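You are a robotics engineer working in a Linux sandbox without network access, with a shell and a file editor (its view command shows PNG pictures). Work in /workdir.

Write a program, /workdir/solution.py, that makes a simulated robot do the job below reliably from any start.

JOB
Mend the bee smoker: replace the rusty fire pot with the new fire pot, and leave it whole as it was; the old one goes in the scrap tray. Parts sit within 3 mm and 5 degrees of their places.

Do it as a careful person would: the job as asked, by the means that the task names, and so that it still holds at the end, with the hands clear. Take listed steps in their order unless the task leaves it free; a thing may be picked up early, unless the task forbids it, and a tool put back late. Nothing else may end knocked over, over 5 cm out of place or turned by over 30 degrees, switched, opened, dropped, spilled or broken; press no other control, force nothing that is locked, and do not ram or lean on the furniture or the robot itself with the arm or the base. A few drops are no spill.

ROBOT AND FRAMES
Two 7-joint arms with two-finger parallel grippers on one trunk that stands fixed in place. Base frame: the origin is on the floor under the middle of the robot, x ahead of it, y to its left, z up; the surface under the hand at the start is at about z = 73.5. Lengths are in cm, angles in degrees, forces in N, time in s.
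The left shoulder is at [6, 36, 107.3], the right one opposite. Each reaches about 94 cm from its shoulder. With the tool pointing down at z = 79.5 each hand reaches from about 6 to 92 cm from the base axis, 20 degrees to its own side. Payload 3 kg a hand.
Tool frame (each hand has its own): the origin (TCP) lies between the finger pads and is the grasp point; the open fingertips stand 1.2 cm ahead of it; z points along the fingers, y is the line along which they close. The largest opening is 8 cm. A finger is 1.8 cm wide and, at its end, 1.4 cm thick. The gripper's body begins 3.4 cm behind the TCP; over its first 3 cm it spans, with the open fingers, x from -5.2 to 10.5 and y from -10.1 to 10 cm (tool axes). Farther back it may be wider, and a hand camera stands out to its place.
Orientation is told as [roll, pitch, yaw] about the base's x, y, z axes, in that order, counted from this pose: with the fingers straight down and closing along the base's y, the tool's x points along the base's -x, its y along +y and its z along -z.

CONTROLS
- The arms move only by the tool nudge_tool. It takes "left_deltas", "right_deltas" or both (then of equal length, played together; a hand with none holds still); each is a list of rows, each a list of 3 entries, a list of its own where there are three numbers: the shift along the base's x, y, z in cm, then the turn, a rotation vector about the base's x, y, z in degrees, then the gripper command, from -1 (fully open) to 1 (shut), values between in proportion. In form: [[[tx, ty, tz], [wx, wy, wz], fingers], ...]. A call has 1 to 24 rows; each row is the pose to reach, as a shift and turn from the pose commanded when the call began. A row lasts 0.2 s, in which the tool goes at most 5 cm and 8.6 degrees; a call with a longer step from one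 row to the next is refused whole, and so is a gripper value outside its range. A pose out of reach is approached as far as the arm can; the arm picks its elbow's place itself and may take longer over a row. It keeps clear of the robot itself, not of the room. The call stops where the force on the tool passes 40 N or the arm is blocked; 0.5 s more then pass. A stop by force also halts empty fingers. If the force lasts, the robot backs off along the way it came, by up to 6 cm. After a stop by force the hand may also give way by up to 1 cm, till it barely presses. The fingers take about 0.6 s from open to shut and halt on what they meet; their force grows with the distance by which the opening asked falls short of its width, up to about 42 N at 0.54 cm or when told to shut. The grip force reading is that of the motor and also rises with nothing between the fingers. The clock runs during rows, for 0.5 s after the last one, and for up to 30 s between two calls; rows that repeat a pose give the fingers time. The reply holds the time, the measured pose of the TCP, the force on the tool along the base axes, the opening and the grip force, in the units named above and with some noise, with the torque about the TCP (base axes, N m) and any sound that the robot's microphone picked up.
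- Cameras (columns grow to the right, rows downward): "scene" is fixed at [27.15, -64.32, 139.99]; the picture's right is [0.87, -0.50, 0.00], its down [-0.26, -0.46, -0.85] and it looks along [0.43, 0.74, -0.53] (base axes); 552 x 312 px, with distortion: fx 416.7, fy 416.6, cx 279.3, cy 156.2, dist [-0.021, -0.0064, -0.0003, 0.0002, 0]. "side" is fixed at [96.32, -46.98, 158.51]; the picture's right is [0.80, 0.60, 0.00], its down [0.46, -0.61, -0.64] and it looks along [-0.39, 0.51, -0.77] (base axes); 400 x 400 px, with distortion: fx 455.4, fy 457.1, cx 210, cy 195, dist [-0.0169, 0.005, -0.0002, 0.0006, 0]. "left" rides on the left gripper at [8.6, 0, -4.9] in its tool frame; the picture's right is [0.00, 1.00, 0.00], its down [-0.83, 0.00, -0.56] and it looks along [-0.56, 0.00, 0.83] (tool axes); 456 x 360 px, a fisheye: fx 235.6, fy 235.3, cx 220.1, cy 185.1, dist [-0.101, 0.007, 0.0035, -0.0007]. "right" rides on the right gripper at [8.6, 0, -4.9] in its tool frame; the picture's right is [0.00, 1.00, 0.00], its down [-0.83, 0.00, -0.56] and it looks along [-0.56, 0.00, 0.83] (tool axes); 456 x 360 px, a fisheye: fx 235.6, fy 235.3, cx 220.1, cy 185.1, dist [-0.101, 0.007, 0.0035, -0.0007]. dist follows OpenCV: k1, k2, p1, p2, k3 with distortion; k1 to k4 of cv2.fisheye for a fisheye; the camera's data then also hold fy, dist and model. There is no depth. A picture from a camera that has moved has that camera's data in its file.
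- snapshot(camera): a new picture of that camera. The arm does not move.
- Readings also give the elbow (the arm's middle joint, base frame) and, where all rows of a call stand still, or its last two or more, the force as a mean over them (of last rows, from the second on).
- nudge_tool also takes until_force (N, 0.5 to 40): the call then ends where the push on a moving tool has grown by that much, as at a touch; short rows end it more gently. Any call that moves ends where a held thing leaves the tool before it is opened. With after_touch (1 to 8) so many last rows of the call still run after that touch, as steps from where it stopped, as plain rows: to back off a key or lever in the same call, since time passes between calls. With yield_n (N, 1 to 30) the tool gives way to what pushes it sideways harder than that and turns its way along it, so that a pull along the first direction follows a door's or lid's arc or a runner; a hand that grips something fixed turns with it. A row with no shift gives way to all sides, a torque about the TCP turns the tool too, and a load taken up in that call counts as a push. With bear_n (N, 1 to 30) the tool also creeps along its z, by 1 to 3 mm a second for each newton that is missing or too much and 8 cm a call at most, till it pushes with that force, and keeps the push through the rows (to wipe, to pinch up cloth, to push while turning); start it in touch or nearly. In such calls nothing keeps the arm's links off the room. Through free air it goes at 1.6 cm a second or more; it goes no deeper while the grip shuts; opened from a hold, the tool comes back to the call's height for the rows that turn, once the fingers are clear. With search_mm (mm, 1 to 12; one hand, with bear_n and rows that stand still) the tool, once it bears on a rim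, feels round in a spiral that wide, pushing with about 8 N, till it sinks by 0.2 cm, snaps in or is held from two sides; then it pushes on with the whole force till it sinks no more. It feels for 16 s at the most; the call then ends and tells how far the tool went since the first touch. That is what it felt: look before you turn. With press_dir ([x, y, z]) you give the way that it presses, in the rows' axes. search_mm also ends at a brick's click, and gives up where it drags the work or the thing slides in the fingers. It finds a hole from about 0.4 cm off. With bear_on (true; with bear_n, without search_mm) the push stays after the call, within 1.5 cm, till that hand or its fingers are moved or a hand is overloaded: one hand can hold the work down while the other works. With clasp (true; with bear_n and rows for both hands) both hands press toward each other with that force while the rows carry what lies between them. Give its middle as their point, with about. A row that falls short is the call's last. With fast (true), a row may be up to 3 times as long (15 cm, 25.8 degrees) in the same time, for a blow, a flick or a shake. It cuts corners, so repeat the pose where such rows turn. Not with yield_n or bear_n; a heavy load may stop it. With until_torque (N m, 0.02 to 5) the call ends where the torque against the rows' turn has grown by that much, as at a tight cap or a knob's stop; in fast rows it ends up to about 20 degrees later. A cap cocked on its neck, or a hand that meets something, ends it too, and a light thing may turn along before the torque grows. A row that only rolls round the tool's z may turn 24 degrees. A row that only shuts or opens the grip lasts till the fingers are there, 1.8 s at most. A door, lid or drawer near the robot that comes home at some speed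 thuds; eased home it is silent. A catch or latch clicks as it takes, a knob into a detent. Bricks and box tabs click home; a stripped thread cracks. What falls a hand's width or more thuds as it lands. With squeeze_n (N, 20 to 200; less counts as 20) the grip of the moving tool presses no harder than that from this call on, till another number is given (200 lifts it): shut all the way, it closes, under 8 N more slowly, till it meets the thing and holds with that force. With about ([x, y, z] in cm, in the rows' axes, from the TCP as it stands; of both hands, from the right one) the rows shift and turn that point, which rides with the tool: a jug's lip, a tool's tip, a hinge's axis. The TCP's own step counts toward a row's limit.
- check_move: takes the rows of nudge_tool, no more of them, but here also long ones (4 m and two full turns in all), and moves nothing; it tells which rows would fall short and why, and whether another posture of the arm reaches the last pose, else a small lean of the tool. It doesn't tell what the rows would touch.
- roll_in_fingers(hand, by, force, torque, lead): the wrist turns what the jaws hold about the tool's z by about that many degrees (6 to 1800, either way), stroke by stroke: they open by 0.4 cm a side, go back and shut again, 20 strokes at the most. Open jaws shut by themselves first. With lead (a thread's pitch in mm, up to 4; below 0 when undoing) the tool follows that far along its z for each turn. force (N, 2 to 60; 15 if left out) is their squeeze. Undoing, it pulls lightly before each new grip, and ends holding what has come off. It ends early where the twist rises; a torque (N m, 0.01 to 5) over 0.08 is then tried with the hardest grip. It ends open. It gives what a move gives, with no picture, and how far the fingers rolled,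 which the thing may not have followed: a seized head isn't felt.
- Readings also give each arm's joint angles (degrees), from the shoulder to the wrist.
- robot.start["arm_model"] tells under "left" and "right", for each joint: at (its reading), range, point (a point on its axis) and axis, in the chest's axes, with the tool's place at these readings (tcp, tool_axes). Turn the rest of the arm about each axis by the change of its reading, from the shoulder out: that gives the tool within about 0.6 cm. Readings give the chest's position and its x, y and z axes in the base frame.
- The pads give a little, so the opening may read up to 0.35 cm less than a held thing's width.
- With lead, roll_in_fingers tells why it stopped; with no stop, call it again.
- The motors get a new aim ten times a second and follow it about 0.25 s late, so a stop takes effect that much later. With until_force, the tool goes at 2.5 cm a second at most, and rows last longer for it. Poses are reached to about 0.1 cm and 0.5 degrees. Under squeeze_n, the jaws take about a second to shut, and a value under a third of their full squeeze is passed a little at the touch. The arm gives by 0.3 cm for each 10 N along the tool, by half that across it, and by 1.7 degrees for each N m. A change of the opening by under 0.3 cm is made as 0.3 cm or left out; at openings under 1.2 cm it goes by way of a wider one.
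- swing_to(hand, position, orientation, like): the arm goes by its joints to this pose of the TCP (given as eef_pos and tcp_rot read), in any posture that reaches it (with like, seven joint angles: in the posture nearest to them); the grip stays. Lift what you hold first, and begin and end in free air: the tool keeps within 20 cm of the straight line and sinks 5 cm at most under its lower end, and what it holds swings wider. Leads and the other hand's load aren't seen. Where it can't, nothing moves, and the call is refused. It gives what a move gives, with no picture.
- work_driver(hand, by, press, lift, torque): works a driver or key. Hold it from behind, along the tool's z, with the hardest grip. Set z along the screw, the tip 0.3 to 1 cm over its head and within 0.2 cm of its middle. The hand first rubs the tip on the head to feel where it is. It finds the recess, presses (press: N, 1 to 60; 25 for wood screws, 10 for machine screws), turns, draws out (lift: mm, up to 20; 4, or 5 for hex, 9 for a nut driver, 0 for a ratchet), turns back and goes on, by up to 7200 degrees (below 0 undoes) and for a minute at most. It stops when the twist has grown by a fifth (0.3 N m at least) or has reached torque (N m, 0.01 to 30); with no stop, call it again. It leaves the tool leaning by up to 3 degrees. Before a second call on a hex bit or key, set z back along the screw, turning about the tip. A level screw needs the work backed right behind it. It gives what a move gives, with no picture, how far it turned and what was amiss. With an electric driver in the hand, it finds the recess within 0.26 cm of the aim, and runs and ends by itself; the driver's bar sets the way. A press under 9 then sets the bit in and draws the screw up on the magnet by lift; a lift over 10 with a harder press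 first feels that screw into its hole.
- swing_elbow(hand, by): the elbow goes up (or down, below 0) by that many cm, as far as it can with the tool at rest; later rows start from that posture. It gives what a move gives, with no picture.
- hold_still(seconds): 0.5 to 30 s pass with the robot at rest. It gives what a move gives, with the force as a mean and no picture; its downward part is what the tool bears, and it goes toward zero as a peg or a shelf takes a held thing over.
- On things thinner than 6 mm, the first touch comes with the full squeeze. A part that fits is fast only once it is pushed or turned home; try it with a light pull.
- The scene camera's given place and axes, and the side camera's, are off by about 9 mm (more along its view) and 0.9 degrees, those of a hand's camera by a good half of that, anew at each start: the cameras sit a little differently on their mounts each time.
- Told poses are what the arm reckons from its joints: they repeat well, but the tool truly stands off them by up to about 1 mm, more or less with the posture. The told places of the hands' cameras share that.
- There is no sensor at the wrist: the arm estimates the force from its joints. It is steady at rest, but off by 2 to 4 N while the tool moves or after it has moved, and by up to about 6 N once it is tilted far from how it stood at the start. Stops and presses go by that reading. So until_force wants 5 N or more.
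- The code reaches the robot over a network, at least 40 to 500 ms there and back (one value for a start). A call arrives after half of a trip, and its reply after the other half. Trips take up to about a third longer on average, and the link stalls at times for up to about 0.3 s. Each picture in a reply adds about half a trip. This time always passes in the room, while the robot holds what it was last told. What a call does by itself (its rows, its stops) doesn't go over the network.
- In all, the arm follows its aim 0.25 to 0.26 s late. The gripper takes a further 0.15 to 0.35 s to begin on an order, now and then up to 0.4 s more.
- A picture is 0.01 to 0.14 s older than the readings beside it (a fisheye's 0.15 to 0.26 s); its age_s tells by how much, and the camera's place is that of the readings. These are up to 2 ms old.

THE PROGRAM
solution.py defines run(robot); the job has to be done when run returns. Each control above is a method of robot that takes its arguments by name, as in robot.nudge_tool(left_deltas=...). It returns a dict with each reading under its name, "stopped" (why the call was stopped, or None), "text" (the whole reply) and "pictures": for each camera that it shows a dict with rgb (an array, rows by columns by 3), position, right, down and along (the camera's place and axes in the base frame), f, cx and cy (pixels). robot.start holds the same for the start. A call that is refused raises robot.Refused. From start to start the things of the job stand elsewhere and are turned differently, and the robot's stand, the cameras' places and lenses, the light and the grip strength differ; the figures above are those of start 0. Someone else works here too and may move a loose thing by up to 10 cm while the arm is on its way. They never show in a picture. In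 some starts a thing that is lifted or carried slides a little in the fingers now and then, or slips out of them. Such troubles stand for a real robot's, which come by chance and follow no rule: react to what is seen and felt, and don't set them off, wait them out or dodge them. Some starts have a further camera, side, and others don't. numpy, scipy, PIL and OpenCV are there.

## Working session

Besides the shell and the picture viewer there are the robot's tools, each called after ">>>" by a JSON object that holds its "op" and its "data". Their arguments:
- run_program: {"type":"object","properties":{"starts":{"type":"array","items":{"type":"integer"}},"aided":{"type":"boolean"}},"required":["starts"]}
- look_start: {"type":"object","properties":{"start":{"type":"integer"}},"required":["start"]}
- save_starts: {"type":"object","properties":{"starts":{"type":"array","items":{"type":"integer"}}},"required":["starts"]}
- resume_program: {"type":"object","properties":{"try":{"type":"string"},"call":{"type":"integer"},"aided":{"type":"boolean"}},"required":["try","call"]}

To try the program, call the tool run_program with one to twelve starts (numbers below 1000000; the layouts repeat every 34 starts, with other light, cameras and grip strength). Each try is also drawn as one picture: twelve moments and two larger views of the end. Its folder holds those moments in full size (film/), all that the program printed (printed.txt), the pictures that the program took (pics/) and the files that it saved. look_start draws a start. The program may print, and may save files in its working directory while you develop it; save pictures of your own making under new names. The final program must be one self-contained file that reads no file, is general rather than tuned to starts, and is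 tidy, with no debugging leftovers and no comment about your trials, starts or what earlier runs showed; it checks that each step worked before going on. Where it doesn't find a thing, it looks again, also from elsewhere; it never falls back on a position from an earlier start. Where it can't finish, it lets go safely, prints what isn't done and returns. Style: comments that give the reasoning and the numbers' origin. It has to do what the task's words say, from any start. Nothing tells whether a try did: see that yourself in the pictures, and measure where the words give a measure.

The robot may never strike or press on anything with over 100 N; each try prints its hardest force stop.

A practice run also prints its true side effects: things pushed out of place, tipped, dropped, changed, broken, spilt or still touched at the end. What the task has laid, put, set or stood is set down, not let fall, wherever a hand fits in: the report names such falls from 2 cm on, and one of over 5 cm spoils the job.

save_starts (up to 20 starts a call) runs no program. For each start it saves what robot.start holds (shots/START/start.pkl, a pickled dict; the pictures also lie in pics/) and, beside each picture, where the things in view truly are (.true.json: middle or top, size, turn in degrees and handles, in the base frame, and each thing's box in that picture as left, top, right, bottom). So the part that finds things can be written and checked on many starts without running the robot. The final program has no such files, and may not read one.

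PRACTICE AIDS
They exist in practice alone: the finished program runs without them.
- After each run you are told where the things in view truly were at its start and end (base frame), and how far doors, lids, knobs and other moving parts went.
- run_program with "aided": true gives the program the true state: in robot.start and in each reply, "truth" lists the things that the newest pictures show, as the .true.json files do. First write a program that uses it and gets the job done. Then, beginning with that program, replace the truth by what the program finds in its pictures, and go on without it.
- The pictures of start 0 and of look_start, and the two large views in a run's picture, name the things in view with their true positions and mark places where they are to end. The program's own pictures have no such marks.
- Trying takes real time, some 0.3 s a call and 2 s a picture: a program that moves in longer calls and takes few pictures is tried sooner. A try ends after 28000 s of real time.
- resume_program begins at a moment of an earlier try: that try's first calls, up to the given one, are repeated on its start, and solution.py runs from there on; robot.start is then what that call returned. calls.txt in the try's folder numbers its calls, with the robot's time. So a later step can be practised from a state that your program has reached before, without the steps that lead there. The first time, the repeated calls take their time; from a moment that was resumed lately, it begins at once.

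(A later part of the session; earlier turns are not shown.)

```bash
cd /workdir; cat k30.py; cat dbg.py; cat src/00_head.py src/10_things.py
```

```text
exec(open('off.py').read())
rows=[]
R=runs('02[67]')+runs('03[3457]')
for r in R[int(sys.argv[1])::2]:
    M,L=load(r); k=0
    for i in range(10,len(L)-1):
        if L[i]['tag']!='put_nozzle_on' or L[i]['cam']!='left' or L[i+1]['n']!=L[i]['n']+1 or L[i+1]['cam']!='right': continue
        S,arms=scene_at(M,L,i); t=S.nozzle; tr=L[i]['truth'].get('smoker nozzle') or L[i+1]['truth'].get('smoker nozzle')
        if tr is None or t.lost or norm(t.centre-tr['centre'])>1: continue
        V=[view_of(arms,L[k]) for k in(i,i+1)]; st=t.local; lk=Likeness(V,t,S.things)
        def e(): return wrap(bearing(t.pose[:3,0])-tr['yaw'])
        def about(a): return st@shift(KNOB)@spin(a)@shift(-KNOB)
        stage=(0 if t.pose[2,3]<75 else 3) if not t.held else 1 if t.pose[2,3]>88 else 2
        o=[stage,e()]; S.measure(V,t); o.append(e())
        for a in(3,-3): t.local=about(a); S.measure(V,t); o.append(e())
        d=np.array(GRIPPED if t.held else SLID if t.flat else LOOSE)
        for rz,reach in((d[5],1.2),(5,0.4)):
            d[5]=rz
            for a in(0,3,-3): S.fit(V,lk,t,about(a),d,reach); o.append(e())
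        rows.append(o)
pickle.dump(rows,open(f'/tmp/y{sys.argv[1]}.pkl','wb'))


# ---------------------------------------------------------------- development only
import pickle,time,traceback
NAMES={'smoker':'bee smoker','nozzle':'smoker nozzle','rusty fire pot':'rusty fire pot','new fire pot':'new fire pot','scrap tray':'scrap tray','leaflet':'smoker leaflet'}
MID={'smoker':[3.59,0,6.4],'nozzle':[-0.51,0,6],'rusty fire pot':[0,0,7.25],'new fire pot':[0,0,7.25],'scrap tray':[0,0,1.5]}
LOG=[]; TR={}; ST={'n':0,'t':0,'tag':'start','job':None,'tr':[]}
import builtins
LF=open('log.txt','w')
def print(*a):
    builtins.print(*a,file=LF,flush=True)
    if str(a[0]).startswith(('Stopped','END')): builtins.print(*a)
    if str(a[0]).startswith('Trouble'): ST['tr'].append(str(a[1]).replace('the ','').replace(' out of fingers','').replace('fire ',''))
np.set_printoptions(suppress=True,precision=2,linewidth=200)
class Spy:
    def __init__(s,r): s.r=r; s.start=r.start; s.Refused=r.Refused
    def __getattr__(s,k):
        def f(**kw):
            o=getattr(s.r,k)(**kw); ST['n']+=1; ST['t']=o.get('clock',ST['t'])
            h=[l for l in o['text'].split('\n') if 'heard' in l]
            if h or (o['stopped'] and ('until_force' not in kw or 'as much as' not in o['stopped'])): print('      call',ST['n'],'t',ST['t'],(o['stopped'] or '')[:90],h)
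            if ST.get('verbose') and 'until_force' in kw: print('      uf',o['text'][:900].replace('\n',' | '))
            if kw.get('until_force',0)>20:
                side='left' if 'left_deltas' in kw else 'right'; print('      push',kw['until_force'],'z',o[side+'_eef_pos'][2],o[side+'_force'],bool(o['stopped']))
            note(o); return o
        return f
def note(o):
    j=ST['job']
    if not o.get('pictures'): return
    tr={t['name']:t for t in o.get('truth') or []}; TR.update({k:(v,ST['n']) for k,v in tr.items()})
    for c,p in o['pictures'].items():
        if c in('left','right'):
            LOG.append(dict(tag=ST['tag'],n=ST['n'],cam=c,pic=p,truth=tr,arms={a.side:dict(pose=a.pose,joints=a.joints,opening=a.opening,mount=a.mount) for a in j.arms},
               things={t.name:(t.pose,t.holder.side if t.held else None) for t in j.things},
               state={t.name:(t.local,t.holder and (t.holder.side if t.held else t.holder.name),t.fast,t.flat,t.placed) for t in j.things}))
def compare(things,tag,always=False):
    for t in things:
        d,n=TR.get(NAMES[t.name],(None,0))
        if d is None or t.name not in MID or t.lost or (ST['n']-n>2 and not always): continue
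        e=np.array(d['centre'])-apply(t.pose,np.array([MID[t.name]]))[0]
        yw=0 if 'pot' in t.name or d['tilt']>30 else wrap(d['yaw']-bearing(t.pose[:3,0]))
        if 'tray' in t.name: yw=wrap(2*yw)/2
        if norm(e)>0.25 or abs(yw)>2 or abs(d['tilt']-tilt_of(t.pose))>1.8: print('      OFF',tag,'view',len(LOG)-1,t.name,'held' if t.held else '',e.round(2),'yaw',round(yw,1),'tilt',d['tilt'],'believed',round(tilt_of(t.pose),1))
def wrapm(cls,name,pre=None,post=None):
    f=getattr(cls,name)
    def g(s,*a,**k):
        if pre: pre(s,*a,**k)
        r=f(s,*a,**k)
        if post: post(s,r,*a,**k)
        return r
    setattr(cls,name,g)
def head(name):
    def pre(s,*a,**k):
        ST['tag']=name; print(f"{name} {a[0].name if a else ''} [call {ST['n']} t {ST['t']:.0f} view {len(LOG)}]")
        if name!='survey':
            pickle.dump(dict(n=ST['n'],mounts={x.side:x.mount for x in s.arms},fingers={x.side:x.fingers for x in s.arms},not_bench=s.not_bench,taken_at=s.taken_at,tight=s.tight,last_seen={t.name:v for t,v in s.last_seen.items()},
               state={t.name:(t.local,t.holder and (t.holder.side if t.held else t.holder.name),t.fast,t.flat,t.placed) for t in s.things}),open(f"state_{ST['n']}.pkl",'wb'))
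    return pre
for n in('survey','take_nozzle_off','scrap_old_pot','fit_new_pot','put_nozzle_on','park','regroup','find'): wrapm(Job,n,head(n))
wrapm(Job,'survey',post=lambda s,r:(compare([s.smoker,s.tray,s.new_pot],'survey',True),print('   lost:',[t.name for t in s.things if t.lost]) if any(t.lost for t in s.things) else 0))
wrapm(Job,'look',post=lambda s,r,*a:compare(a,'look'))
wrapm(Job,'find',post=lambda s,r,t,*a:(print('   found',t.name,t.centre,'tilt',round(tilt_of(t.pose))),compare([t],'find')))
wrapm(Job,'locate',post=lambda s,r,v,t,*a,**k:print(f'      locate {t.name} {r.merit:.2f} share {r.share:.2f} col {r.colour:.2f} n {r.seen:.0f}',t.centre.round(1),round(tilt_of(t.pose))) if ST['tag']=='find' or r.merit<0.8 else 0)
wrapm(Job,'plan_pick',post=lambda s,r,t,*a:print('   pick',t.name,r[0] and r[0].side,r[0] and (round(180-tilt_of(r[1].pose)),r[1].width)) if not ST.get('quiet') else 0)
wrapm(Job,'better_lies',pre=lambda s,t:ST.update(quiet=1),post=lambda s,r,t:(ST.update(quiet=0),print('   lies',len(r))))
wrapm(Arm,'set_fingers',post=lambda s,r,o:print('   shut',s.opening) if o==0 and s.opening<2 else 0)
wrapm(Arm,'unwind',pre=lambda s:print('   UNWIND',s.side))
wrapm(Job,'lower',post=lambda s,r,*a:print('   lower',round(r,2)) if abs(r)>0.25 else 0)
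wrapm(Job,'fit_new_pot',post=lambda s,r:print('   pot off',place_of(s.new_pot.local)[:2],s.new_pot.placed))
wrapm(Job,'put_nozzle_on',post=lambda s,r:print('   nozzle off',place_of(inverse(s.smoker.pose@lift(NOZZLE_SEAT))@s.nozzle.pose),rotvec_between(s.smoker.pose,s.nozzle.pose),s.nozzle.placed))
_init=Job.__init__
def init(s,robot):
    _init(s,robot); ST['job']=s; note(robot.start)
Job.__init__=init
_run=run
def run(robot):
    t0=time.process_time()
    try: _run(Spy(robot))
    finally:
        v=''
        if all(k in TR for k in('bee smoker','smoker nozzle')):
            s,n=TR['bee smoker'][0],TR['smoker nozzle'][0]
            B=shift(s['centre'])@spin(s['yaw'])@shift(-np.array(MID['smoker']))
            v=f"nozzle {(apply(inverse(B),np.array([n['centre']]))[0]-MID['nozzle']-NOZZLE_SEAT*UP).round(2)} yaw {wrap(n['yaw']-s['yaw'])} tilt {n['tilt']}"
        print('END',v,'cpu',round(time.process_time()-t0),ST['tr'][:6])
        pickle.dump((robot.start['arm_model'],LOG),open('views.pkl','wb'))
"""Mends the bee smoker: nozzle off, rusty fire pot into the scrap tray, new fire pot in, nozzle on.

The things are found by fitting models of them to the hand cameras' pictures. Grasps and paths are chosen on a
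model of the arms. Each step ends with a look, and the next is chosen by where the things then are; so after a
slip, or when someone has moved a thing, the job goes on from whatever state it is in.

Lengths are in cm and angles in degrees. A pose is a 4 x 4 matrix in the base frame; most helpers also take
stacks of poses, so that hundreds of grasps or paths can be weighed at once.
"""
from collections import namedtuple
from contextlib import suppress

import cv2
import numpy as np
from scipy import ndimage
from scipy.spatial import ConvexHull, cKDTree
from scipy.spatial.transform import Rotation

BENCH = 73.5                                  # height of the bench top, from the task
FULL_OPENING = 8.0                            # of the fingers, from the task
TOOL_DOWN = np.diag([-1.0, 1.0, -1.0, 1.0])   # the tool at roll = pitch = yaw = 0, from the task
UP = np.array([0.0, 0.0, 1.0])


class Trouble(Exception):
    """A step could not be done or did not work out; it can be tried anew."""


class Hopeless(Exception):
    """The job can't be finished."""


# ---------------------------------------------------------------- poses

def shift(v):
    v = np.asarray(v, float)
    pose = np.tile(np.eye(4), v.shape[:-1] + (1, 1))
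    pose[..., :3, 3] = v
    return pose


def turn(rotvec):
    rotvec = np.asarray(rotvec, float)
    pose = np.tile(np.eye(4), rotvec.shape[:-1] + (1, 1))
    pose[..., :3, :3] = Rotation.from_rotvec(rotvec.reshape(-1, 3), degrees=True).as_matrix().reshape(
        rotvec.shape[:-1] + (3, 3))
    return pose


def spin(angle, axis=2):
    """A turn about a coordinate axis, z unless told otherwise."""
    return turn(np.asarray(angle, float)[..., None] * np.eye(3)[axis])


def lift(height):
    return shift(np.asarray(height, float)[..., None] * UP)


def inverse(pose):
    return np.linalg.inv(pose)


def apply(pose, points):
    return points @ np.swapaxes(pose[..., :3, :3], -1, -2) + pose[..., None, :3, 3]


def place_of(pose):
    return pose[..., :3, 3]


def rotvec_between(a, b):
    """The turn, in base axes, that takes pose a to pose b."""
    m = b[..., :3, :3] @ np.swapaxes(a[..., :3, :3], -1, -2)
    return Rotation.from_matrix(m.reshape(-1, 3, 3)).as_rotvec(degrees=True).reshape(m.shape[:-1])


def norm(v):
    return np.linalg.norm(v, axis=-1)


def unit(v):
    return v / np.maximum(norm(v), 1e-9)[..., None]


def bearing(v):
    return np.degrees(np.arctan2(v[..., 1], v[..., 0]))


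def wrap(angle):
    return (angle + 180) % 360 - 180


def tilt_of(pose):
    return np.degrees(np.arccos(np.clip(pose[..., 2, 2], -1, 1)))


def gap_between(a, b):
    """Distance and angle between two poses."""
    return norm(place_of(b) - place_of(a)), norm(rotvec_between(a, b))


def combinations(*choices):
    """Every combination of the choices, as one flat array for each."""
    return [g.ravel() for g in np.meshgrid(*[np.asarray(c, float) for c in choices], indexing="ij")]


# ---------------------------------------------------------------- the things of the job
# Each thing is a few convex parts in a frame of its own, z up, origin under its axis. The sizes are measured
# from pictures of the parts. The smoker's x points from the can to the bellows; the nozzle shares that frame's
# directions, so its spout lies at -x.

POT_RADIUS, POT_HEIGHT = 2.92, 14.5
CAN_FLOOR, CAN_RIM = 0.4, 12.55
BELLOWS_TOP = 12.75
NOZZLE_SEAT = 11.5                            # height of the nozzle's lower edge when it is home
KNOB = np.array([1.16, 0.0, 10.7])            # the point of the wooden knob that is gripped
KNOB_RADIUS = 1.14
SPOUT = np.array([-4.14, 0.0, 10.8])          # the middle of the nozzle's mouth
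# The tilts and rolls in which the nozzle can lie. It rests on its spout, and besides on its seam and knob, on its
# skirt, or on its lower edge.
NOZZLE_RESTS = ((111.5, 95.7), (111.5, -95.7), (90, 138.5), (90, -138.5), (85, 167), (85, -167))
TRAY_FLOOR = 0.4
NOWHERE = lift(-500)                          # the pose of a thing not found yet: out of sight and out of the way

# A colour is a range each of lightness, redness and blueness: the logs of green, red / green and blue / green,
# in a picture that has been divided by the colour of the bench. That takes out the light and the camera's cast.
ANY = (-9, 9)
COLOURS = {
    "bench": ((-0.45, 0.4), (-0.07, 0.08), (-0.09, 0.1)),
    "copper": (ANY, (0.15, 9), (-9, -0.03)),
    "rust": ((-9, -0.35), (0.17, 9), (-0.04, 0.2)),
    "leather": ((-1.4, -0.6), (0.04, 0.2), (0.12, 0.32)),
    "black": ((-9, -0.45), (-9, -0.07), (0.2, 9)),
    "jet": ((-9, -1.55), (-9, 0.05), (0.06, 9)),          # black in a shadow, too dark to show its hue
    "soot": ((-9, -0.7), (-9, 0.12), (0.04, 9)),
    "grey": ((-0.5, 9), (-9, -0.08), (0.16, 9)),
    "dark": ((-9, -0.45), ANY, ANY),
    "hollow": ((-9, -0.8), ANY, ANY),
}


def ring(radius, z, x=0.0, y=0.0):
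    a = np.linspace(0, 2 * np.pi, 48, endpoint=False)
    return np.stack([x + radius * np.cos(a), y + radius * np.sin(a), z + 0 * a], -1)


def prism(outline, half_width):
    """An outline of (x, z) points drawn out along y."""
    return np.array([(x, y, z) for x, z in outline for y in (-half_width, half_width)], float)


def box(x, y, z):
    return np.stack(combinations(x, y, z), -1)


def thinned(points, spacing):
    """The numbers of those points that are left when one is kept in each cell of a grid."""
    return np.unique((points / spacing).round(), axis=0, return_index=True)[1]


class Solid:
    """A convex part that takes up room and hides what is behind it."""

    def __init__(self, *corners):
        self.corners = np.concatenate(corners)
        hull = ConvexHull(self.corners)
        self.planes = np.unique(hull.equations.round(4), axis=0)
        self.middle = self.corners.mean(0)
        self.radius = norm(self.corners - self.middle).max()
        steps = np.linspace(0, 1, int(4 * self.radius) + 2)
        a, b = combinations(steps, steps)
        skin = (np.stack([a, b, 1 - a - b], -1)[a + b < 1.001] @ self.corners[hull.simplices]).reshape(-1, 3)
        self.skin = skin[thinned(skin, 0.6)]

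    def over_planes(self, points):
        """How far the points lie outside each of its faces."""
        return points @ self.planes[:, :3].T + self.planes[:, 3]

    def distance(self, eye, rays):
        """How far each ray goes from the eye till it meets this part; infinite for those that pass by."""
        far = np.full(len(rays), np.inf)
        near = norm(np.cross(rays, self.middle - eye)) < self.radius
        pace = rays[near] @ self.planes[:, :3].T + 1e-12
        at = -self.over_planes(eye) / pace
        enter, leave = np.where(pace < 0, at, 0).max(-1), np.where(pace > 0, at, np.inf).min(-1)
        far[near] = np.where(enter < leave, enter, np.inf)
        return far


class Patch:
    """Parts of one colour. Pictures show them as an outline, and as spots that have that colour.

    Without a colour only the outline counts. A mirror has its colour only where it reflects the ceiling.
    """

    def __init__(self, colour, *solids, mirror=False):
        self.colour, self.solids, self.mirror = colour, solids, mirror
        spots, normals = [], []
        for solid in solids:
            skin = solid.skin[thinned(solid.skin, max(2.0, solid.radius / 4))]
            for other in solids:
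                skin = skin[(other.over_planes(skin).max(-1) > 0.1) | (other is solid)]
            normals.append(unit(np.exp(solid.over_planes(skin) / 0.2) @ solid.planes[:, :3]))
            spots.append(skin - 0.4 * normals[-1])
        self.spots, self.normals = np.concatenate(spots), np.concatenate(normals)

    def outline(self, eye):
        """Points of the outline as seen from the eye, and at each the direction out of it."""
        points, outward = [], []
        for solid in self.solids:
            p, n = outline_of(solid.corners, eye)
            free = np.ones(len(p), bool)
            for other in self.solids:
                free &= np.isinf(other.distance(eye, unit(p + 0.1 * n - eye))) | (other is solid)
            points.append(p[free])
            outward.append(n[free])
        return np.concatenate(points), np.concatenate(outward)


class Face:
    """A flat patch, which shows from one side only."""
    mirror = False

    def __init__(self, colour, corners, facing=UP):
        self.colour, self.facing = colour, unit(np.asarray(facing, float))
        self.corners = corners + 0.02 * self.facing
        self.middle = self.corners.mean(0)
        rim = self.corners[::max(1, len(corners) // 8)] - self.middle
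        self.spots = self.middle + np.concatenate([0.4 * rim, 0.85 * rim])
        self.normals = np.tile(self.facing, (len(self.spots), 1))

    def outline(self, eye):
        if unit(eye - self.middle) @ self.facing < 0.25:
            return np.zeros((2, 0, 3))
        return outline_of(self.corners, eye)


def outline_of(corners, eye):
    """Points about 3 pixels (0.013 radians) apart on the outline of a convex part, with their outward normals."""
    rays = unit(corners - eye)
    ahead = unit(rays.mean(0))
    if (rays @ ahead).min() < 0.05:
        return np.zeros((2, 0, 3))
    across = unit(np.cross(ahead, np.eye(3)[np.argmin(np.abs(ahead))]))
    flat = (rays / (rays @ ahead)[:, None]) @ np.stack([across, np.cross(ahead, across)], -1)
    loop = cv2.convexHull(flat.astype(np.float32), returnPoints=False)[:, 0]
    a, b = loop, np.roll(loop, -1)
    along = np.concatenate([[0], np.cumsum(norm(rays[b] - rays[a]))])
    at = np.interp(np.arange(0.0065, along[-1], 0.013), along, np.arange(len(along)))
    a, b, share = a[at.astype(int)], b[at.astype(int)], (at % 1)[:, None]
    normals = unit(np.cross(rays[a], rays[b]))
    return corners[a] + share * (corners[b] - corners[a]), -normals * np.sign(normals @ ahead)[:, None]


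# A tool pose in a thing's frame, or a stack of them; how thick the thing is there and how far the fingers open for
# it; and how far they go in along the tool at the end, where they can't come straight down.
Grasp = namedtuple("Grasp", "pose width opening inset", defaults=[0])

# For a part that stands, for one that lies and is to be stood up, and for one that is only moved as it lies.
Grasps = namedtuple("Grasps", "standing lying spare")

STEEP, SLANTED = (0, 12, 25, 40, 55), (35, 45, 55, 65, 75, 90, 105)      # leans of the tool from a part's axis
SHORT = lift(-0.25)                           # what lies is held a little short, so that the tips miss the bench


def across(point, leans, depths=(0,)):
    """Tool poses at something round whose axis goes up through the point. The fingers may close across it in
    any direction, and the tool may lean either way about that direction."""
    direction, lean, depth = combinations(np.arange(0, 360, 15), np.union1d(leans, np.negative(leans)), depths)
    return lift(-depth) @ shift(point) @ spin(direction) @ spin(lean, axis=1) @ TOOL_DOWN


class Thing:
    """Its patches' colours tell roughly where it is, and its outlines tell exactly."""

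    def __init__(self, name, solids, patches, outlines, grip=(0, 0, 0), grasps=None):
        self.name, self.solids, self.patches, self.outlines = name, solids, patches, outlines
        self.grip = np.array(grip, float)       # the point to hold it by
        self.grasps = grasps                    # None for what is never picked up
        self.skin = np.concatenate([s.skin for s in solids])
        self.middle = (self.skin.min(0) + self.skin.max(0)) / 2
        self.local = NOWHERE                    # its pose in the base frame, or in the frame of its holder
        self.holder = None                      # the arm that holds it, or the thing that it sits in or on
        self.fast = False                       # whether it is snapped onto that thing
        self.flat = False                       # whether it stands or lies on a floor in a way that is known
        self.placed = False                     # whether a hand has put it where the job wants it

    @property
    def pose(self):
        return self.local if self.holder is None else self.holder.pose @ self.local

    @property
    def centre(self):
        return apply(self.pose, self.middle[None])[0]

    @property
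    def lost(self):
        return self.pose[2, 3] < 0

    @property
    def held(self):
        return isinstance(self.holder, Arm)

    @property
    def fallen(self):
        return tilt_of(self.pose) > 30

    @property
    def standing(self):
        return self.flat and not self.fallen

    def put(self, pose, holder=None, fast=False, flat=False):
        self.local = pose if holder is None else inverse(holder.pose) @ pose
        self.holder, self.fast, self.flat = holder, fast, flat


def make_pot(name, rusty):
    body = Solid(ring(POT_RADIUS, 0), ring(POT_RADIUS, POT_HEIGHT))
    wall = Patch("rust" if rusty else "grey", body, mirror=not rusty)
    wall.spots, wall.normals = [a[wall.normals[:, 2] < 0.3] for a in (wall.spots, wall.normals)]     # it has no lid
    patches = [wall, Face("hollow", ring(2.62, POT_HEIGHT))]
    top = UP * (POT_HEIGHT - 0.6)
    poses = (across(top, STEEP), across(top, SLANTED, (0, 2.5, 5)) @ SHORT,
             across(top, (45, 65, 90, 115, 135), (0, 3.3, 6.6, 10, 13.3)) @ SHORT)
    return Thing(name, [body], patches, patches, top, Grasps(*[Grasp(p, 2 * POT_RADIUS, FULL_OPENING) for p in poses]))


def make_smoker():
    can = Solid(ring(3.9, 0), ring(3.9, NOZZLE_SEAT))
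    shoulder = Solid(ring(4.1, NOZZLE_SEAT), ring(3.4, CAN_RIM))
    boards = [Solid(prism([(5.38, 0), (6.02, 0), (6.02, BELLOWS_TOP), (5.38, BELLOWS_TOP)], 2.82)),
              Solid(prism([(6.7, 0.2), (7.39, 0), (11.17, 12.44), (10.49, 12.65)], 2.82))]
    leather = Solid(prism([(6.02, 0.5), (6.8, 0.5), (10.4, 12.3), (6.02, 12.3)], 2.6))
    top = Face("leather", prism([(6.06, 12.3), (10.38, 12.3)], 2.6))
    outlines = [top, Face("dark", ring(3.42, 12.4)), *[Patch(None, part) for part in (shoulder, *boards)],
                *[Face(None, ring(4.28, z)) for z in (1.88, 5.88, 9.76)]]                  # the cage's hoops
    return Thing("smoker", [can, shoulder, leather, *boards], [top, Patch("dark", leather)], outlines)


def make_nozzle():
    seam, neck, spout = ring(4.06, 3.9), ring(0.95, 10.0, -3.62), SPOUT + ring(0.93, 0)
    shell = [Solid(ring(4.08, 0), seam), Solid(seam, neck), Solid(neck, spout)]
    stem = Solid(ring(0.35, 6, KNOB[0]), ring(0.35, 9, KNOB[0]))
    knob = Solid(*[ring(r, z, KNOB[0]) for r, z in ((0.74, 9), (KNOB_RADIUS, 9.4), (KNOB_RADIUS, 11.6), (0.74, 12))])
    patches = [Patch("copper", *shell), Face("soot", spout)]
    by_knob = [Grasp(p, 2 * KNOB_RADIUS, 3.8) for p in (across(KNOB, STEEP), across(KNOB, SLANTED) @ SHORT)]
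    # Where the knob can't be got at, the open end mostly can: one finger goes inside, and they pinch the wall.
    place, lean, roll = combinations(np.arange(0, 360, 15), np.arange(-45, 46, 15), [0, 180])
    by_wall = Grasp(spin(place) @ shift([0, 4, 0.5]) @ spin(lean, axis=1) @ spin(roll), 0.5, 3.0, 3.0)
    return Thing("nozzle", [*shell, stem, knob], patches, [*patches, Patch(None, knob)], KNOB,
                 Grasps(*by_knob, by_wall))


def make_tray():
    walls = [Solid(box((s * 9.1, s * 9.5), (-6.5, 6.5), (0, 3))) for s in (-1, 1)]
    walls += [Solid(box((-9.5, 9.5), (s * 6.1, s * 6.5), (0, 3))) for s in (-1, 1)]
    rounded = Solid(*[ring(1.1 + z / 15, z, x, y)[::4] for x, y, z in box((-8.1, 8.1), (-5.1, 5.1), (0, 3.02))])
    patches = [Patch("black", rounded)]
    return Thing("scrap tray", walls, patches, patches)


def make_leaflet():
    """A sheet that leans at 60 degrees. The wall has its colour, so it is known by its drawing from above."""
    def drawn(colour, corners):
        return Face(colour, apply(spin(-60, axis=1), corners), spin(-60, axis=1)[:3, 2])
    stand = Solid(prism([(0, 0), (19.3, 0), (15.3, 26.5)], 21))
    patches = [drawn("rust", ring(4.7, 0, 6.9, -6.6)), drawn("dark", box((3.7, 9.9), (-19, -12.7), [0])),
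               drawn("dark", box((16.5, 23), (10.5, 18), [0])), drawn("grey", box((0, 15, 30.6), (-21, 21), [0]))]
    return Thing("leaflet", [stand], patches, patches[:2] + patches[3:])
```

```bash
cd /workdir; cat src/50_job.py; cat src/30_motion.py
```

```text
# ---------------------------------------------------------------- getting about and looking

class Scout(Scene):
    """Moves the hands through free air, and finds the things with their cameras."""

    def __init__(self, robot):
        super().__init__()
        self.robot = robot
        self.arms = [Arm(robot, side, self.listen) for side in ("left", "right")]
        self.last_seen = {}

    def listen(self, reply):
        """Takes in the readings of each reply, and notices when a hand has lost what it held."""
        for arm in self.arms:
            arm.read(reply)
        for arm in self.arms:
            thing = self.load_of(arm)
            told = f"{arm.side} hand): the held thing left" in reply["text"]
            if thing and (told or arm.opening < arm.grasp.width / 2):
                self.lose(thing)
                raise Trouble(f"the {thing.name} slipped out of the fingers")

    def lose(self, thing):
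        self.last_seen[thing], thing.placed = thing.centre, False
        thing.put(NOWHERE)

    def other(self, arm):
        return self.arms[arm is self.arms[0]]

    def load_of(self, arm):
        return next((t for t in self.things if t.holder is arm), None)

    def room(self, arm=None, near=(), without=()):
        things = [t for t in self.things if t not in without and (arm is None or t.holder is not arm)]
        return Room(things, None if arm is None else self.other(arm), near)

    def travel(self, arm, goal):
        path = find_way(arm, goal, self.room(arm), self.load_of(arm))
        if path is None:
            raise Trouble(f"no clear way for the {arm.side} hand")
        reply = arm.trace(path, 0.9 if self.load_of(arm) is None else 0.5)
        if reply["stopped"] or gap_between(arm.pose, goal)[0] > 1.5:
            raise Trouble(f"the {arm.side} hand was stopped on its way")

    def point_camera(self, arm, places, cost, target):
        """Brings the camera, upright and facing the target, to the best of these places. False if none will do."""
        along = unit(target - places)
        right = unit(np.cross(UP, along))
        cameras = shift(places)
        cameras[:, :3, :3] = np.stack([right, np.cross(along, right), along], -1)
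        stations = cameras @ inverse(arm.mount)
        cost = cost + 3 * rate(arm, stations[None], self.room(arm), FULL_OPENING)[0]
        for best in np.argsort(cost)[:4]:
            if np.isfinite(cost[best]) and find_way(arm, stations[best], self.room(arm)) is not None:
                arm.fingers = -1
                if gap_between(arm.pose, stations[best])[0] > 3:
                    self.travel(arm, stations[best])
                return True
        return False

    def view_from(self, arm, target, side=0, distance=32, slope=55):
        """Brings the camera about that far from the target, so many degrees round from the arm's own side."""
        d_side, d_distance, d_slope = combinations([-40, -20, 0, 20, 40], [0, 6, 12], [-12, 0, 12, 22])
        angle = bearing(arm.chain.shoulder - target) + arm.chain.inward * side + d_side
        offset = (spin(angle) @ spin(-slope - d_slope, axis=1))[:, :3, 0] * (distance + d_distance)[:, None]
        cost = (d_side / 40) ** 2 + (d_distance / 12) ** 2 + (d_slope / 20) ** 2
        return self.point_camera(arm, target + offset, cost, target)

    def stand_by(self, arm, work=BENCH_MIDDLE):
        """Draws an empty hand back to its own side, well away from the work, with the bench in sight."""
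        x, y, z = combinations([38, 46], [46, 54, 62], [110, 116])
        places = np.stack([x, -arm.chain.inward * y, z], -1)
        cost, target = 2 * want(np.abs(places[:, 1] - work[1]), 50) + (y + z) / 100, (work + BENCH_MIDDLE) / 2 + 8 * UP
        if not self.point_camera(arm, places, cost, target):
            arm.unwind()
            if not self.point_camera(arm, places, cost, target):
                raise Trouble(f"no free place for the {arm.side} hand")

    def shoot(self, arm):
        return View(self.robot.snapshot(camera=arm.side)["pictures"][arm.side], arm, self.arms)

    def look(self, *wanted):
        """Measures these things anew and checks that the others are still there. Says whether one has shifted."""
        views = [self.shoot(arm) for arm in self.arms]
        before = [t.pose for t in wanted]
        for thing in [*wanted, *[t for t in self.things if t not in wanted and not t.held]]:
            if thing.lost or thing.fast:
                continue
            if not self.measure(views, thing) if thing in wanted else self.gone(views, thing):
                if not thing.held:
                    self.lose(thing)
                raise Trouble(f"the {thing.name} is not where it was")
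        return any(max(np.array(gap_between(a, t.pose)) / (1.5, 12)) > 1 for a, t in zip(before, wanted))

    def views_round(self, target, attempt=0):
        """Pictures of a place from two sides: by the nearer empty hand first, and otherwise at each further attempt."""
        free = [arm for arm in self.arms if not self.load_of(arm)]
        arm = sorted(free, key=lambda a: norm(a.chain.shoulder - target))[attempt % len(free)]
        if self.other(arm) in free:
            self.stand_by(self.other(arm), target)
        return [self.shoot(arm) for side in (-50, 40) if self.view_from(arm, target, side, 34, 55 - 8 * (attempt // 2))]

    def find(self, thing):
        """Searches the bench for a thing. A guess counts only once two pictures from nearby bear it out;
        less proof will do for a thing that turns out to be just where it was."""
        views, tried = [self.shoot(arm) for arm in self.arms], []
        last = self.last_seen.get(thing, BENCH_MIDDLE)
        spots = [last, *(BENCH_MIDDLE + box((-12, 16), (-26, 26), [0]))]
        while spots:
            likely = self.locate(views, thing).merit > 0.7 and sum(norm(thing.centre - s) < 8 for s in tried) < 3
            if not likely:
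                thing.put(NOWHERE)
            spot = thing.centre if likely else spots.pop(0)
            new = self.views_round(np.array([*spot[:2], min(spot[2], BENCH + 12)]),
                                   sum(norm(spot - s) < 8 for s in tried))
            if new and self.locate(new, thing, spot, 20).merit + 0.15 * (norm(thing.centre - last) < 0.7) > 0.8:
                return
            views, tried = views[-4:] + new, tried + [spot]
            thing.put(NOWHERE)
        if thing is not self.leaflet:                   # that is only in the way, and the job can do without it
            raise Hopeless(f"the {thing.name} is nowhere on the bench")
        self.things.remove(thing)

    def survey(self):
        """Finds everything, and with it how the two cameras sit on their mounts."""
        views = [self.shoot(arm) for arm in self.arms]
        for arm in self.arms:
            self.stand_by(arm)
            views.append(self.shoot(arm))
        spots = list(BENCH_MIDDLE + box([0], (-20, 20, 0), [12]))
        while self.locate(views, self.smoker).colour < 0.25:        # the cameras are too far off yet to go by edges
            self.smoker.put(NOWHERE)
            if not spots:
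                raise Hopeless("the smoker is nowhere on the bench")
            views = views[-2:] + self.views_round(spots.pop())
        # Three very different views of the smoker by each hand tell its pose apart from the cameras' errors.
        for arm in self.arms:
            self.stand_by(self.other(arm), self.smoker.centre)
            for station in ((-45, 30, 55), (35, 28, 70), (0, 30, 40)):
                if self.view_from(arm, place_of(self.smoker.pose) + 14 * UP, *station):
                    views.append(self.shoot(arm))
        doubts = {self.smoker: SLID, **{arm: MOUNTED for arm in self.arms}}
        align(views, doubts, self.things, 1.5)
        for thing in (self.leaflet, self.tray, self.new_pot):
            if self.locate(views, thing, standing=True).merit > 0.75:
                doubts[thing] = SLID
            else:
                thing.put(NOWHERE)
        align(views, doubts, self.things, 0.4)
        self.map_bench(views)


# ---------------------------------------------------------------- choosing grasps and places

def rocking(angle):
    """The nozzle tipped toward its spout, about that side of its lower edge, in the smoker's frame."""
    hinge = shift([-3.6, 0, NOZZLE_SEAT])
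    return hinge @ spin(-np.asarray(angle, float), axis=1) @ inverse(hinge) @ lift(NOZZLE_SEAT)


def grasp_cost(arm, poses):
    """An upright tool with the camera high up and the last joint near its middle sees and holds best."""
    return (((180 - tilt_of(poses)) / 60) ** 2 + want((poses @ arm.mount)[..., 2, 3] - poses[..., 2, 3] + 3, 6)
            + ((arm.chain.to_polar(poses)[..., 5] - 45 * arm.chain.inward) / 300) ** 2)


class Planner(Scout):
    def surroundings(self, thing, pose):
        """The things next to a thing in this pose, and how far it has to go straight up to be clear of them."""
        own = apply(pose, thing.skin)
        outline, beside, top = cKDTree(own[:, :2]), [], BENCH + 1
        for other in self.things:
            skin = apply(other.pose, other.skin)
            gap = outline.query(skin[:, :2], distance_upper_bound=7)[0]
            if other is not thing and not other.lost and gap.min() < 7:
                beside.append(other)
                top = skin[gap < (7 if other is self.tray else 1.5), 2].max(initial=top)
        return beside, max(top + 1.2 - own[:, 2].min(), 1.5)

    def free_spots(self, thing):
        """A few roomy places on the bare bench, with a short and open way to them. They lie well in from its edge,
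        as what falls can tumble 30 cm, and in reach of both arms, unless the nozzle's own hand can put it back."""
        spots = box(np.arange(42, 88, 3), np.arange(-48, 49, 3), [BENCH])
        taken, here = self.footprints(thing), thing.centre[:2]
        gap, edge = taken.query(spots[:, :2])[0], self.not_bench.query(spots[:, :2])[0]
        on_the_way = taken.query(np.linspace(here, spots[:, :2], 6)[3:])[0].min(0)
        arms = [thing.holder] if thing is self.nozzle and thing.held else self.arms
        reach = np.max([norm((spots - arm.chain.shoulder)[:, :2]) for arm in arms], 0)
        cost = (3 * want(gap, 18) + 3 * want(edge, 34) + want(on_the_way, 6) / 2 + np.maximum(reach - 75, 0) / 20
                + (norm(spots[:, :2] - here) + norm(spots - place_of(self.smoker.pose))) / 80)
        cost[(gap < 7) | (edge < 8)] = np.inf
        chosen = []
        while len(chosen) < 6 and np.isfinite(cost).any():
            chosen.append(spots[np.argmin(cost)])
            cost[norm(spots - chosen[-1]) < 9] = np.inf
        if not chosen:
            raise Hopeless("there is no free place on the bench")
        return shift(np.array(chosen))

    def better_lies(self, thing):
        """Poses at the free spots from which a fallen thing could be stood up: as it lies, but turned about."""
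        spots, kept = self.free_spots(thing), (thing.pose, thing.holder, thing.fast, thing.flat)
        turned = spin(np.arange(90, 271, 45) - bearing(thing.pose[:3, 2])) @ shift(-thing.centre) @ thing.pose
        good = []
        for pose in (spots[:, None] @ lift(-apply(turned, thing.skin)[..., 2].min(-1)) @ turned).reshape(-1, 4, 4):
            thing.put(pose)
            if len(good) < 12 and self.plan_pick(thing, thing.grasps.lying, spots[:2], True)[0]:
                good.append(pose)
        thing.put(*kept)
        return np.array(good)

    def drop_costs(self, arm, thing, grasps, places, turns):
        """Weighs each of these grasps at each of the places, turned in these ways about the thing's axis.
        Gives the costs (places x grasps x turns) and the thing's poses (places x turns)."""
        goals, costs = places[:, None] @ spin(turns), []
        for rank, goal in enumerate(goals):
            beside, clear = self.surroundings(thing, goal[0])
            tools = (goal @ grasps.pose[:, None]).reshape(-1, 4, 4)
            cost = rate(arm, np.stack([lift(clear + 1) @ tools, tools]), self.room(None, beside, [thing]),
                        grasps.opening)[0]
            costs.append((cost + grasp_cost(arm, tools) + rank / 10).reshape(len(grasps.pose), -1))
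        return np.array(costs), goals

    def plan_drop(self, thing, places, free_turn):
        """The best pose at one of the places for a thing as it is held, or None."""
        arm = thing.holder
        costs, goals = self.drop_costs(arm, thing, arm.grasp._replace(pose=inverse(thing.local)[None]), places,
                                       np.arange(0, 360 if free_turn else 1, 15))
        roll = arm.chain.to_polar(goals @ inverse(thing.local))[..., 5] - arm.chain.to_polar(arm.pose)[5]
        costs = (costs[:, 0] + np.abs(roll) / 300).ravel()
        return goals.reshape(-1, 4, 4)[np.argmin(costs)] if np.isfinite(costs.min()) else None

    def plan_pick(self, thing, grasps, places, free_turn):
        """The arm and the grasp that suit both where the thing is and one of the places where it is to go."""
        beside, clear = self.surroundings(thing, thing.pose)
        room = self.room(None, [thing, *beside], [thing] if grasps.inset else [])
        tools, best = thing.pose @ grasps.pose, (np.inf, None, None)
        for arm in self.arms:
            cost = rate(arm, np.stack([lift(max(clear, HOVER)) @ tools, tools]), room, grasps.opening)[0]
            cost += grasp_cost(arm, tools) + (tools[:, 2, 1] / 0.3) ** 2        # fingers that close level
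            short = np.argsort(cost)[:min(40, np.isfinite(cost).sum())]
            if len(short):
                total = cost[short] + self.drop_costs(arm, thing, grasps._replace(pose=grasps.pose[short]), places,
                                                      np.arange(0, 360 if free_turn else 1, 30))[0].min((0, 2))
                if total.min() < best[0]:
                    best = (total.min(), arm, grasps._replace(pose=grasps.pose[short[np.argmin(total)]]))
        return best[1:]

    def plan_pull(self):
        """The arm and the grasp for the knob, and a pose (in the smoker's frame) in which the other hand holds
        the bellows down with its shut fingers, clear of the first."""
        body, knob = self.smoker.pose, self.nozzle.grasps.standing
        grasps = across(KNOB, (0, 12, 25, 40, 52, 64))
        pulls = np.stack([self.nozzle.pose @ grasps, lift(HOVER) @ self.nozzle.pose @ grasps,
                          body @ rocking(12) @ grasps])
        x, y, heading, lean, roll = combinations([7.3, 8.3], [0, -1.6, 1.6], np.arange(-120, 121, 15),
                                                 [25, 40, 55, 68], np.arange(0, 360, 45))
        presses = spin(heading) @ spin(lean, axis=1) @ spin(roll) @ TOOL_DOWN
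        presses = shift(np.stack([x, y, BELLOWS_TOP + 0.6 + 0 * x], -1)) @ presses @ lift(-0.6)
        above = np.stack([lift(1.2) @ body @ presses, lift(HOVER) @ body @ presses])
        whole = [self.smoker, self.nozzle] + [t for t in self.things if t.holder is self.smoker]
        room = self.room(None, whole)
        best = (np.inf, None, None, None)
        for puller in self.arms:
            holder = self.other(puller)
            pull_cost, pull_track = rate(puller, pulls[:2], room, knob.opening)
            rock_cost, rock_track = rate(puller, pulls[2:], self.room(None, whole, [self.nozzle]), knob.width)
            # Fingers that close along the smoker's x grip the knob so that it can't swing while it is rocked.
            pull_cost = (np.maximum(pull_cost, rock_cost) + grasp_cost(puller, pulls[0]) / 2
                         + want(np.abs(grasps[:, 0, 1]), 0.7))
            pull_balls, pull_radii = puller.chain.balls(np.concatenate([pull_track, rock_track]), knob.opening)
            press_cost, press_track = rate(holder, above, room, 0.0)
            press_cost += (x - 7.3) * 0.3 + np.abs(y) * 0.15 + (lean / 100) ** 2 + want(
                (above[0] @ holder.mount)[:, 2, 3] - above[0, :, 2, 3] + 6, 8)
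            press_balls, press_radii = holder.chain.balls(press_track[0], 0.0)
            for k in np.argsort(pull_cost):
                rest = np.flatnonzero(pull_cost[k] + press_cost < best[0])
                for use in (press_radii > 3, slice(None)):      # the big balls first, as they rule out most pairs
                    gap = gap_of_balls(pull_balls[:, k, None][:, :, use], pull_radii[use],
                                       press_balls[rest][:, use], press_radii[use]).min(0, initial=np.inf)
                    total = pull_cost[k] + press_cost[rest] + 3 * want(gap - 1.5, 4.5)
                    keep = np.argsort(np.where(gap > 2.4, total, np.inf))[:min(40, (gap > 2.4).sum())]
                    rest, total = rest[keep], total[keep]
                if len(rest) and total[0] < best[0]:
                    best = (total[0], puller, knob._replace(pose=grasps[k]), presses[rest[0]])
        return best[1:]


# ---------------------------------------------------------------- moving the arms

ROW_SHIFT, ROW_TURN = 4.5, 8.0                # a little under the 5 cm and 8.6 degrees that a row may hold
CALL_ROWS = 24
HOVER = 6.0                                   # the hand stops this far over a grasp to look at it


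def want(value, enough):
    """A cost that is 0 where the value is enough and grows to 1 where it has come down to nothing."""
    return np.clip(1 - value / enough, 0, 3) ** 2


class Arm:
    """One arm: its readings, and the rows that move it."""

    def __init__(self, robot, side, listen):
        self.robot, self.side, self.listen = robot, side, listen
        self.chain = Chain(robot.start, side)
        self.read(robot.start)
        self.fingers = max(1 - 2 * self.opening / FULL_OPENING, -1)
        self.mount = inverse(self.pose) @ camera_pose(robot.start["pictures"][side])
        self.grasp = Grasp(None, 0, 0)          # the latest that it went for

    def read(self, reply):
        self.pose = shift(reply[self.side + "_eef_pos"])
        self.pose[:3, :3] = Rotation.from_euler("xyz", reply[self.side + "_tcp_rot"], degrees=True).as_matrix()
        self.pose = self.pose @ TOOL_DOWN
        self.joints = np.array(reply[self.side + "_joint angles"], float)
        self.opening = reply[self.side + "_width"]
        self.force = np.array(reply[self.side + "_force"], float)

    def balls(self):
        return self.chain.balls(self.joints, self.opening)

    def play(self, poses, **options):
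        """Sends the poses as rows, counted from the measured pose. Returns the last reply."""
        for first in range(0, len(poses), CALL_ROWS):
            part = np.asarray(poses[first:first + CALL_ROWS])
            rows = [[move.tolist(), twist.tolist(), float(self.fingers)] for move, twist in
                    zip(place_of(part) - place_of(self.pose), rotvec_between(self.pose, part))]
            reply = self.robot.nudge_tool(**{self.side + "_deltas": rows}, **options)
            self.listen(reply)
            if reply["stopped"] or gap_between(self.pose, part[-1])[0] > 2:
                break
        return reply

    def trace(self, path, pace=1.0, **options):
        """Goes along the path at this share of the top speed, starting and ending gently."""
        path = np.concatenate([self.pose[None], path])
        far, angle = gap_between(path[:-1], path[1:])
        along = np.concatenate([[0], np.cumsum(np.maximum(far / ROW_SHIFT, angle / ROW_TURN) + 1e-6)])
        count = int(np.ceil(along[-1] / pace)) + 2
        speed = np.minimum(np.minimum(np.arange(1, count + 1), np.arange(count, 0, -1)), 2)
        at = np.interp(np.cumsum(speed) / speed.sum() * along[-1], along, np.arange(len(path)))
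        index = np.minimum(at.astype(int), len(path) - 2)
        a, b, share = path[index], path[index + 1], (at - index)[:, None]
        poses = turn(share * rotvec_between(a, b)) @ a
        poses[:, :3, 3] = place_of(a) + share * (place_of(b) - place_of(a))
        return self.play(np.concatenate([poses, poses[-1:]]), **options)

    def glide(self, goal, pace=0.5, **options):
        return self.trace(goal[None], pace, **options)

    def settle(self, goal):
        """Goes straight to a pose nearby and takes out the error, down to the 0.1 cm and 0.5 degrees of the arm."""
        for _ in range(3):
            far, angle = gap_between(self.pose, goal)
            if far < 0.08 and angle < 0.4:
                return
            if self.glide(goal)["stopped"]:
                break
        if max(np.array(gap_between(self.pose, goal)) / (0.4, 1.5)) > 1:
            raise Trouble(f"the {self.side} hand did not get to its place")

    def unwind(self):
        """Swings back to the posture of the start, from a wrist that has folded so that no straight way leads out.
        It first goes up to the height of the start, where the swing passes over everything."""
        place, angles, joints = (self.robot.start[self.side + key] for key in ("_eef_pos", "_tcp_rot", "_joint angles"))
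        self.glide(lift(max(place[2] - self.pose[2, 3], 0)) @ self.pose)
        self.listen(self.robot.swing_to(hand=self.side, position=place, orientation=angles, like=joints))

    def set_fingers(self, opening):
        """Opens or shuts the fingers and waits for them; they start up to 0.75 s late and take 0.6 s."""
        self.fingers = 1 - 2 * opening / FULL_OPENING
        if opening == 0 or abs(self.opening - opening) > 0.3:
            self.play([self.pose] * 5)

    def back_out(self, opening):
        """Sets the fingers and leaves a grasp by the way that leads to it."""
        self.set_fingers(opening)
        entry = self.pose @ lift(-self.grasp.inset)
        self.trace([entry, lift(HOVER) @ entry], 0.5)


class Room:
    """What an arm has to keep clear of. Things that it is meant to come near are kept apart from the rest."""

    def __init__(self, things, other_arm=None, near=()):
        def tree(group):
            return cKDTree(np.concatenate([[place_of(NOWHERE)]] + [apply(t.pose, t.skin) for t in group]))
        self.far, self.near = tree([t for t in things if t not in near]), tree([t for t in things if t in near])
        self.other = None if other_arm is None else other_arm.balls()

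    @staticmethod
    def gaps(tree, centres, radii):
        return np.minimum(tree.query(centres, distance_upper_bound=radii.max() + 6)[0] - radii, 6).min(-1)

    def clearances(self, centres, radii):
        """The least gap to the far things and to the near ones; the bench counts among the near."""
        far = self.gaps(self.far, centres, radii)
        if self.other is not None:
            far = np.minimum(far, gap_of_balls(centres, radii, *self.other) - 1.5)
        over_bench = (centres[..., 2] - radii - BENCH).min(-1)
        return far, np.minimum(self.gaps(self.near, centres, radii), over_bench / 2)


def gap_of_balls(a, a_radii, b, b_radii):
    square = (a * a).sum(-1)[..., None] + (b * b).sum(-1)[..., None, :] - 2 * a @ np.swapaxes(b, -1, -2)
    return (np.sqrt(np.maximum(square, 0)) - a_radii[:, None] - b_radii).min((-1, -2))


def sweep(chain, a, b, steps):
    """The way from tool pose a to b that is straight in the arm's polar numbers, without a itself."""
    a, b = np.broadcast_arrays(chain.to_polar(a), chain.to_polar(b))
    return chain.from_polar(np.linspace(a, b, steps + 1)[1:])


def rate(arm, stations, room, opening):
    """Weighs candidates, each a row of stations for the tool (stations x candidates). Gives their costs,
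    infinite where out of reach or in the way of something, and the joint angles at the stations."""
    chain = arm.chain
    cost, track = np.zeros(stations.shape[1]), np.tile(arm.joints, stations.shape[:2] + (1,))
    # The wrist lies about 20 cm behind the TCP, and can't be more than 81 cm from the shoulder.
    alive = np.flatnonzero((norm(place_of(stations) - 20 * stations[..., :3, 2] - chain.shoulder) < 81).all(0))
    before, joints = arm.pose, arm.joints
    for k, station in enumerate(stations):
        if not len(alive):
            break
        way, lag = chain.follow(joints, sweep(chain, before, station[alive], 4 if k else 8))
        slack = chain.slack(way[-1])
        far, near = room.clearances(*chain.balls(way[-1], opening))
        # 4.5 cm allow for a forearm that is modelled roughly; the fingers are known better and may come nearer.
        cost[alive] = np.maximum(cost[alive], 2 * want(far, 4.5) + want(near, 1.3) + want(slack, 22))
        track[k, alive] = way[-1]
        good = (lag[-1] < 0.2) & (slack > 4) & (far > 0.8) & (near > -0.1)
        alive, before, joints = alive[good], station[alive[good]], way[-1][good]
    return np.where(np.isin(np.arange(len(cost)), alive), cost, np.inf), track


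def find_way(arm, goal, room, load=None):
    """A clear path to the goal, in three legs: straight if that is roomy, else by way of a raised or drawn-in
    stretch, or level with one step up or down on the way."""
    chain = arm.chain
    start, end = chain.to_polar(np.stack([arm.pose, goal]))
    rise, back = combinations([-99, -8, -4, 0, 3, 7, 12, 18, 25], [0, 6, 14, 24])
    raised = np.tile(np.stack([start, end])[:, None], (1, len(back), 1))
    raised[..., 0] = np.maximum(raised[..., 0] - back, np.minimum(raised[..., 0], 42))
    raised[..., 2] = np.maximum(raised[..., 2], raised[..., 2].max() + rise)
    stepped = np.tile(np.linspace(start, end, 14)[1:-1], (2, 1, 1))
    stepped[..., 2] = [[start[2]], [end[2]]]
    a, b = np.concatenate([raised, stepped], 1)
    legs = ((start, a, 12), (a, b, 20), (b, end, 12))
    paths = chain.from_polar(np.concatenate([np.linspace(p, q, steps + 1)[1:] for p, q, steps in legs]))
    track, lag = chain.follow(arm.joints, paths)
    gap = np.minimum(*room.clearances(*chain.balls(track, arm.opening)))
    strides = norm(np.diff(place_of(paths), axis=0, prepend=place_of(paths[:1])))
    cost = strides.sum(0) / 100
    if load is not None:        # Should it fall, it had best fall from low down and well in from the bench's edge.
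        points = apply(paths @ load.local, load.skin[::5])
        height = points[..., 2].min(-1) - BENCH
        gap = np.minimum(gap, 2 * np.minimum(room.gaps(room.far, points, np.zeros(1)), height) - 0.8)
        cost += (strides * height).sum(0) / 200 + np.maximum(min(start[0], end[0]) - a[:, 0], 0) / 12
    # A way may be as tight as its ends are, and otherwise has to keep 1 cm clear.
    least = min(1.0, gap[0].max() - 0.3, gap[-1].max() - 0.3)
    cost += 4 * want(gap, 5).mean(0) + 2 * want(gap.min(0), 3) + want(chain.slack(track), 15).max(0)
    cost[(lag.max(0) > 0.6) | (gap.min(0) < least)] = np.inf
    return paths[:, np.argmin(cost)] if np.isfinite(cost.min()) else None
```

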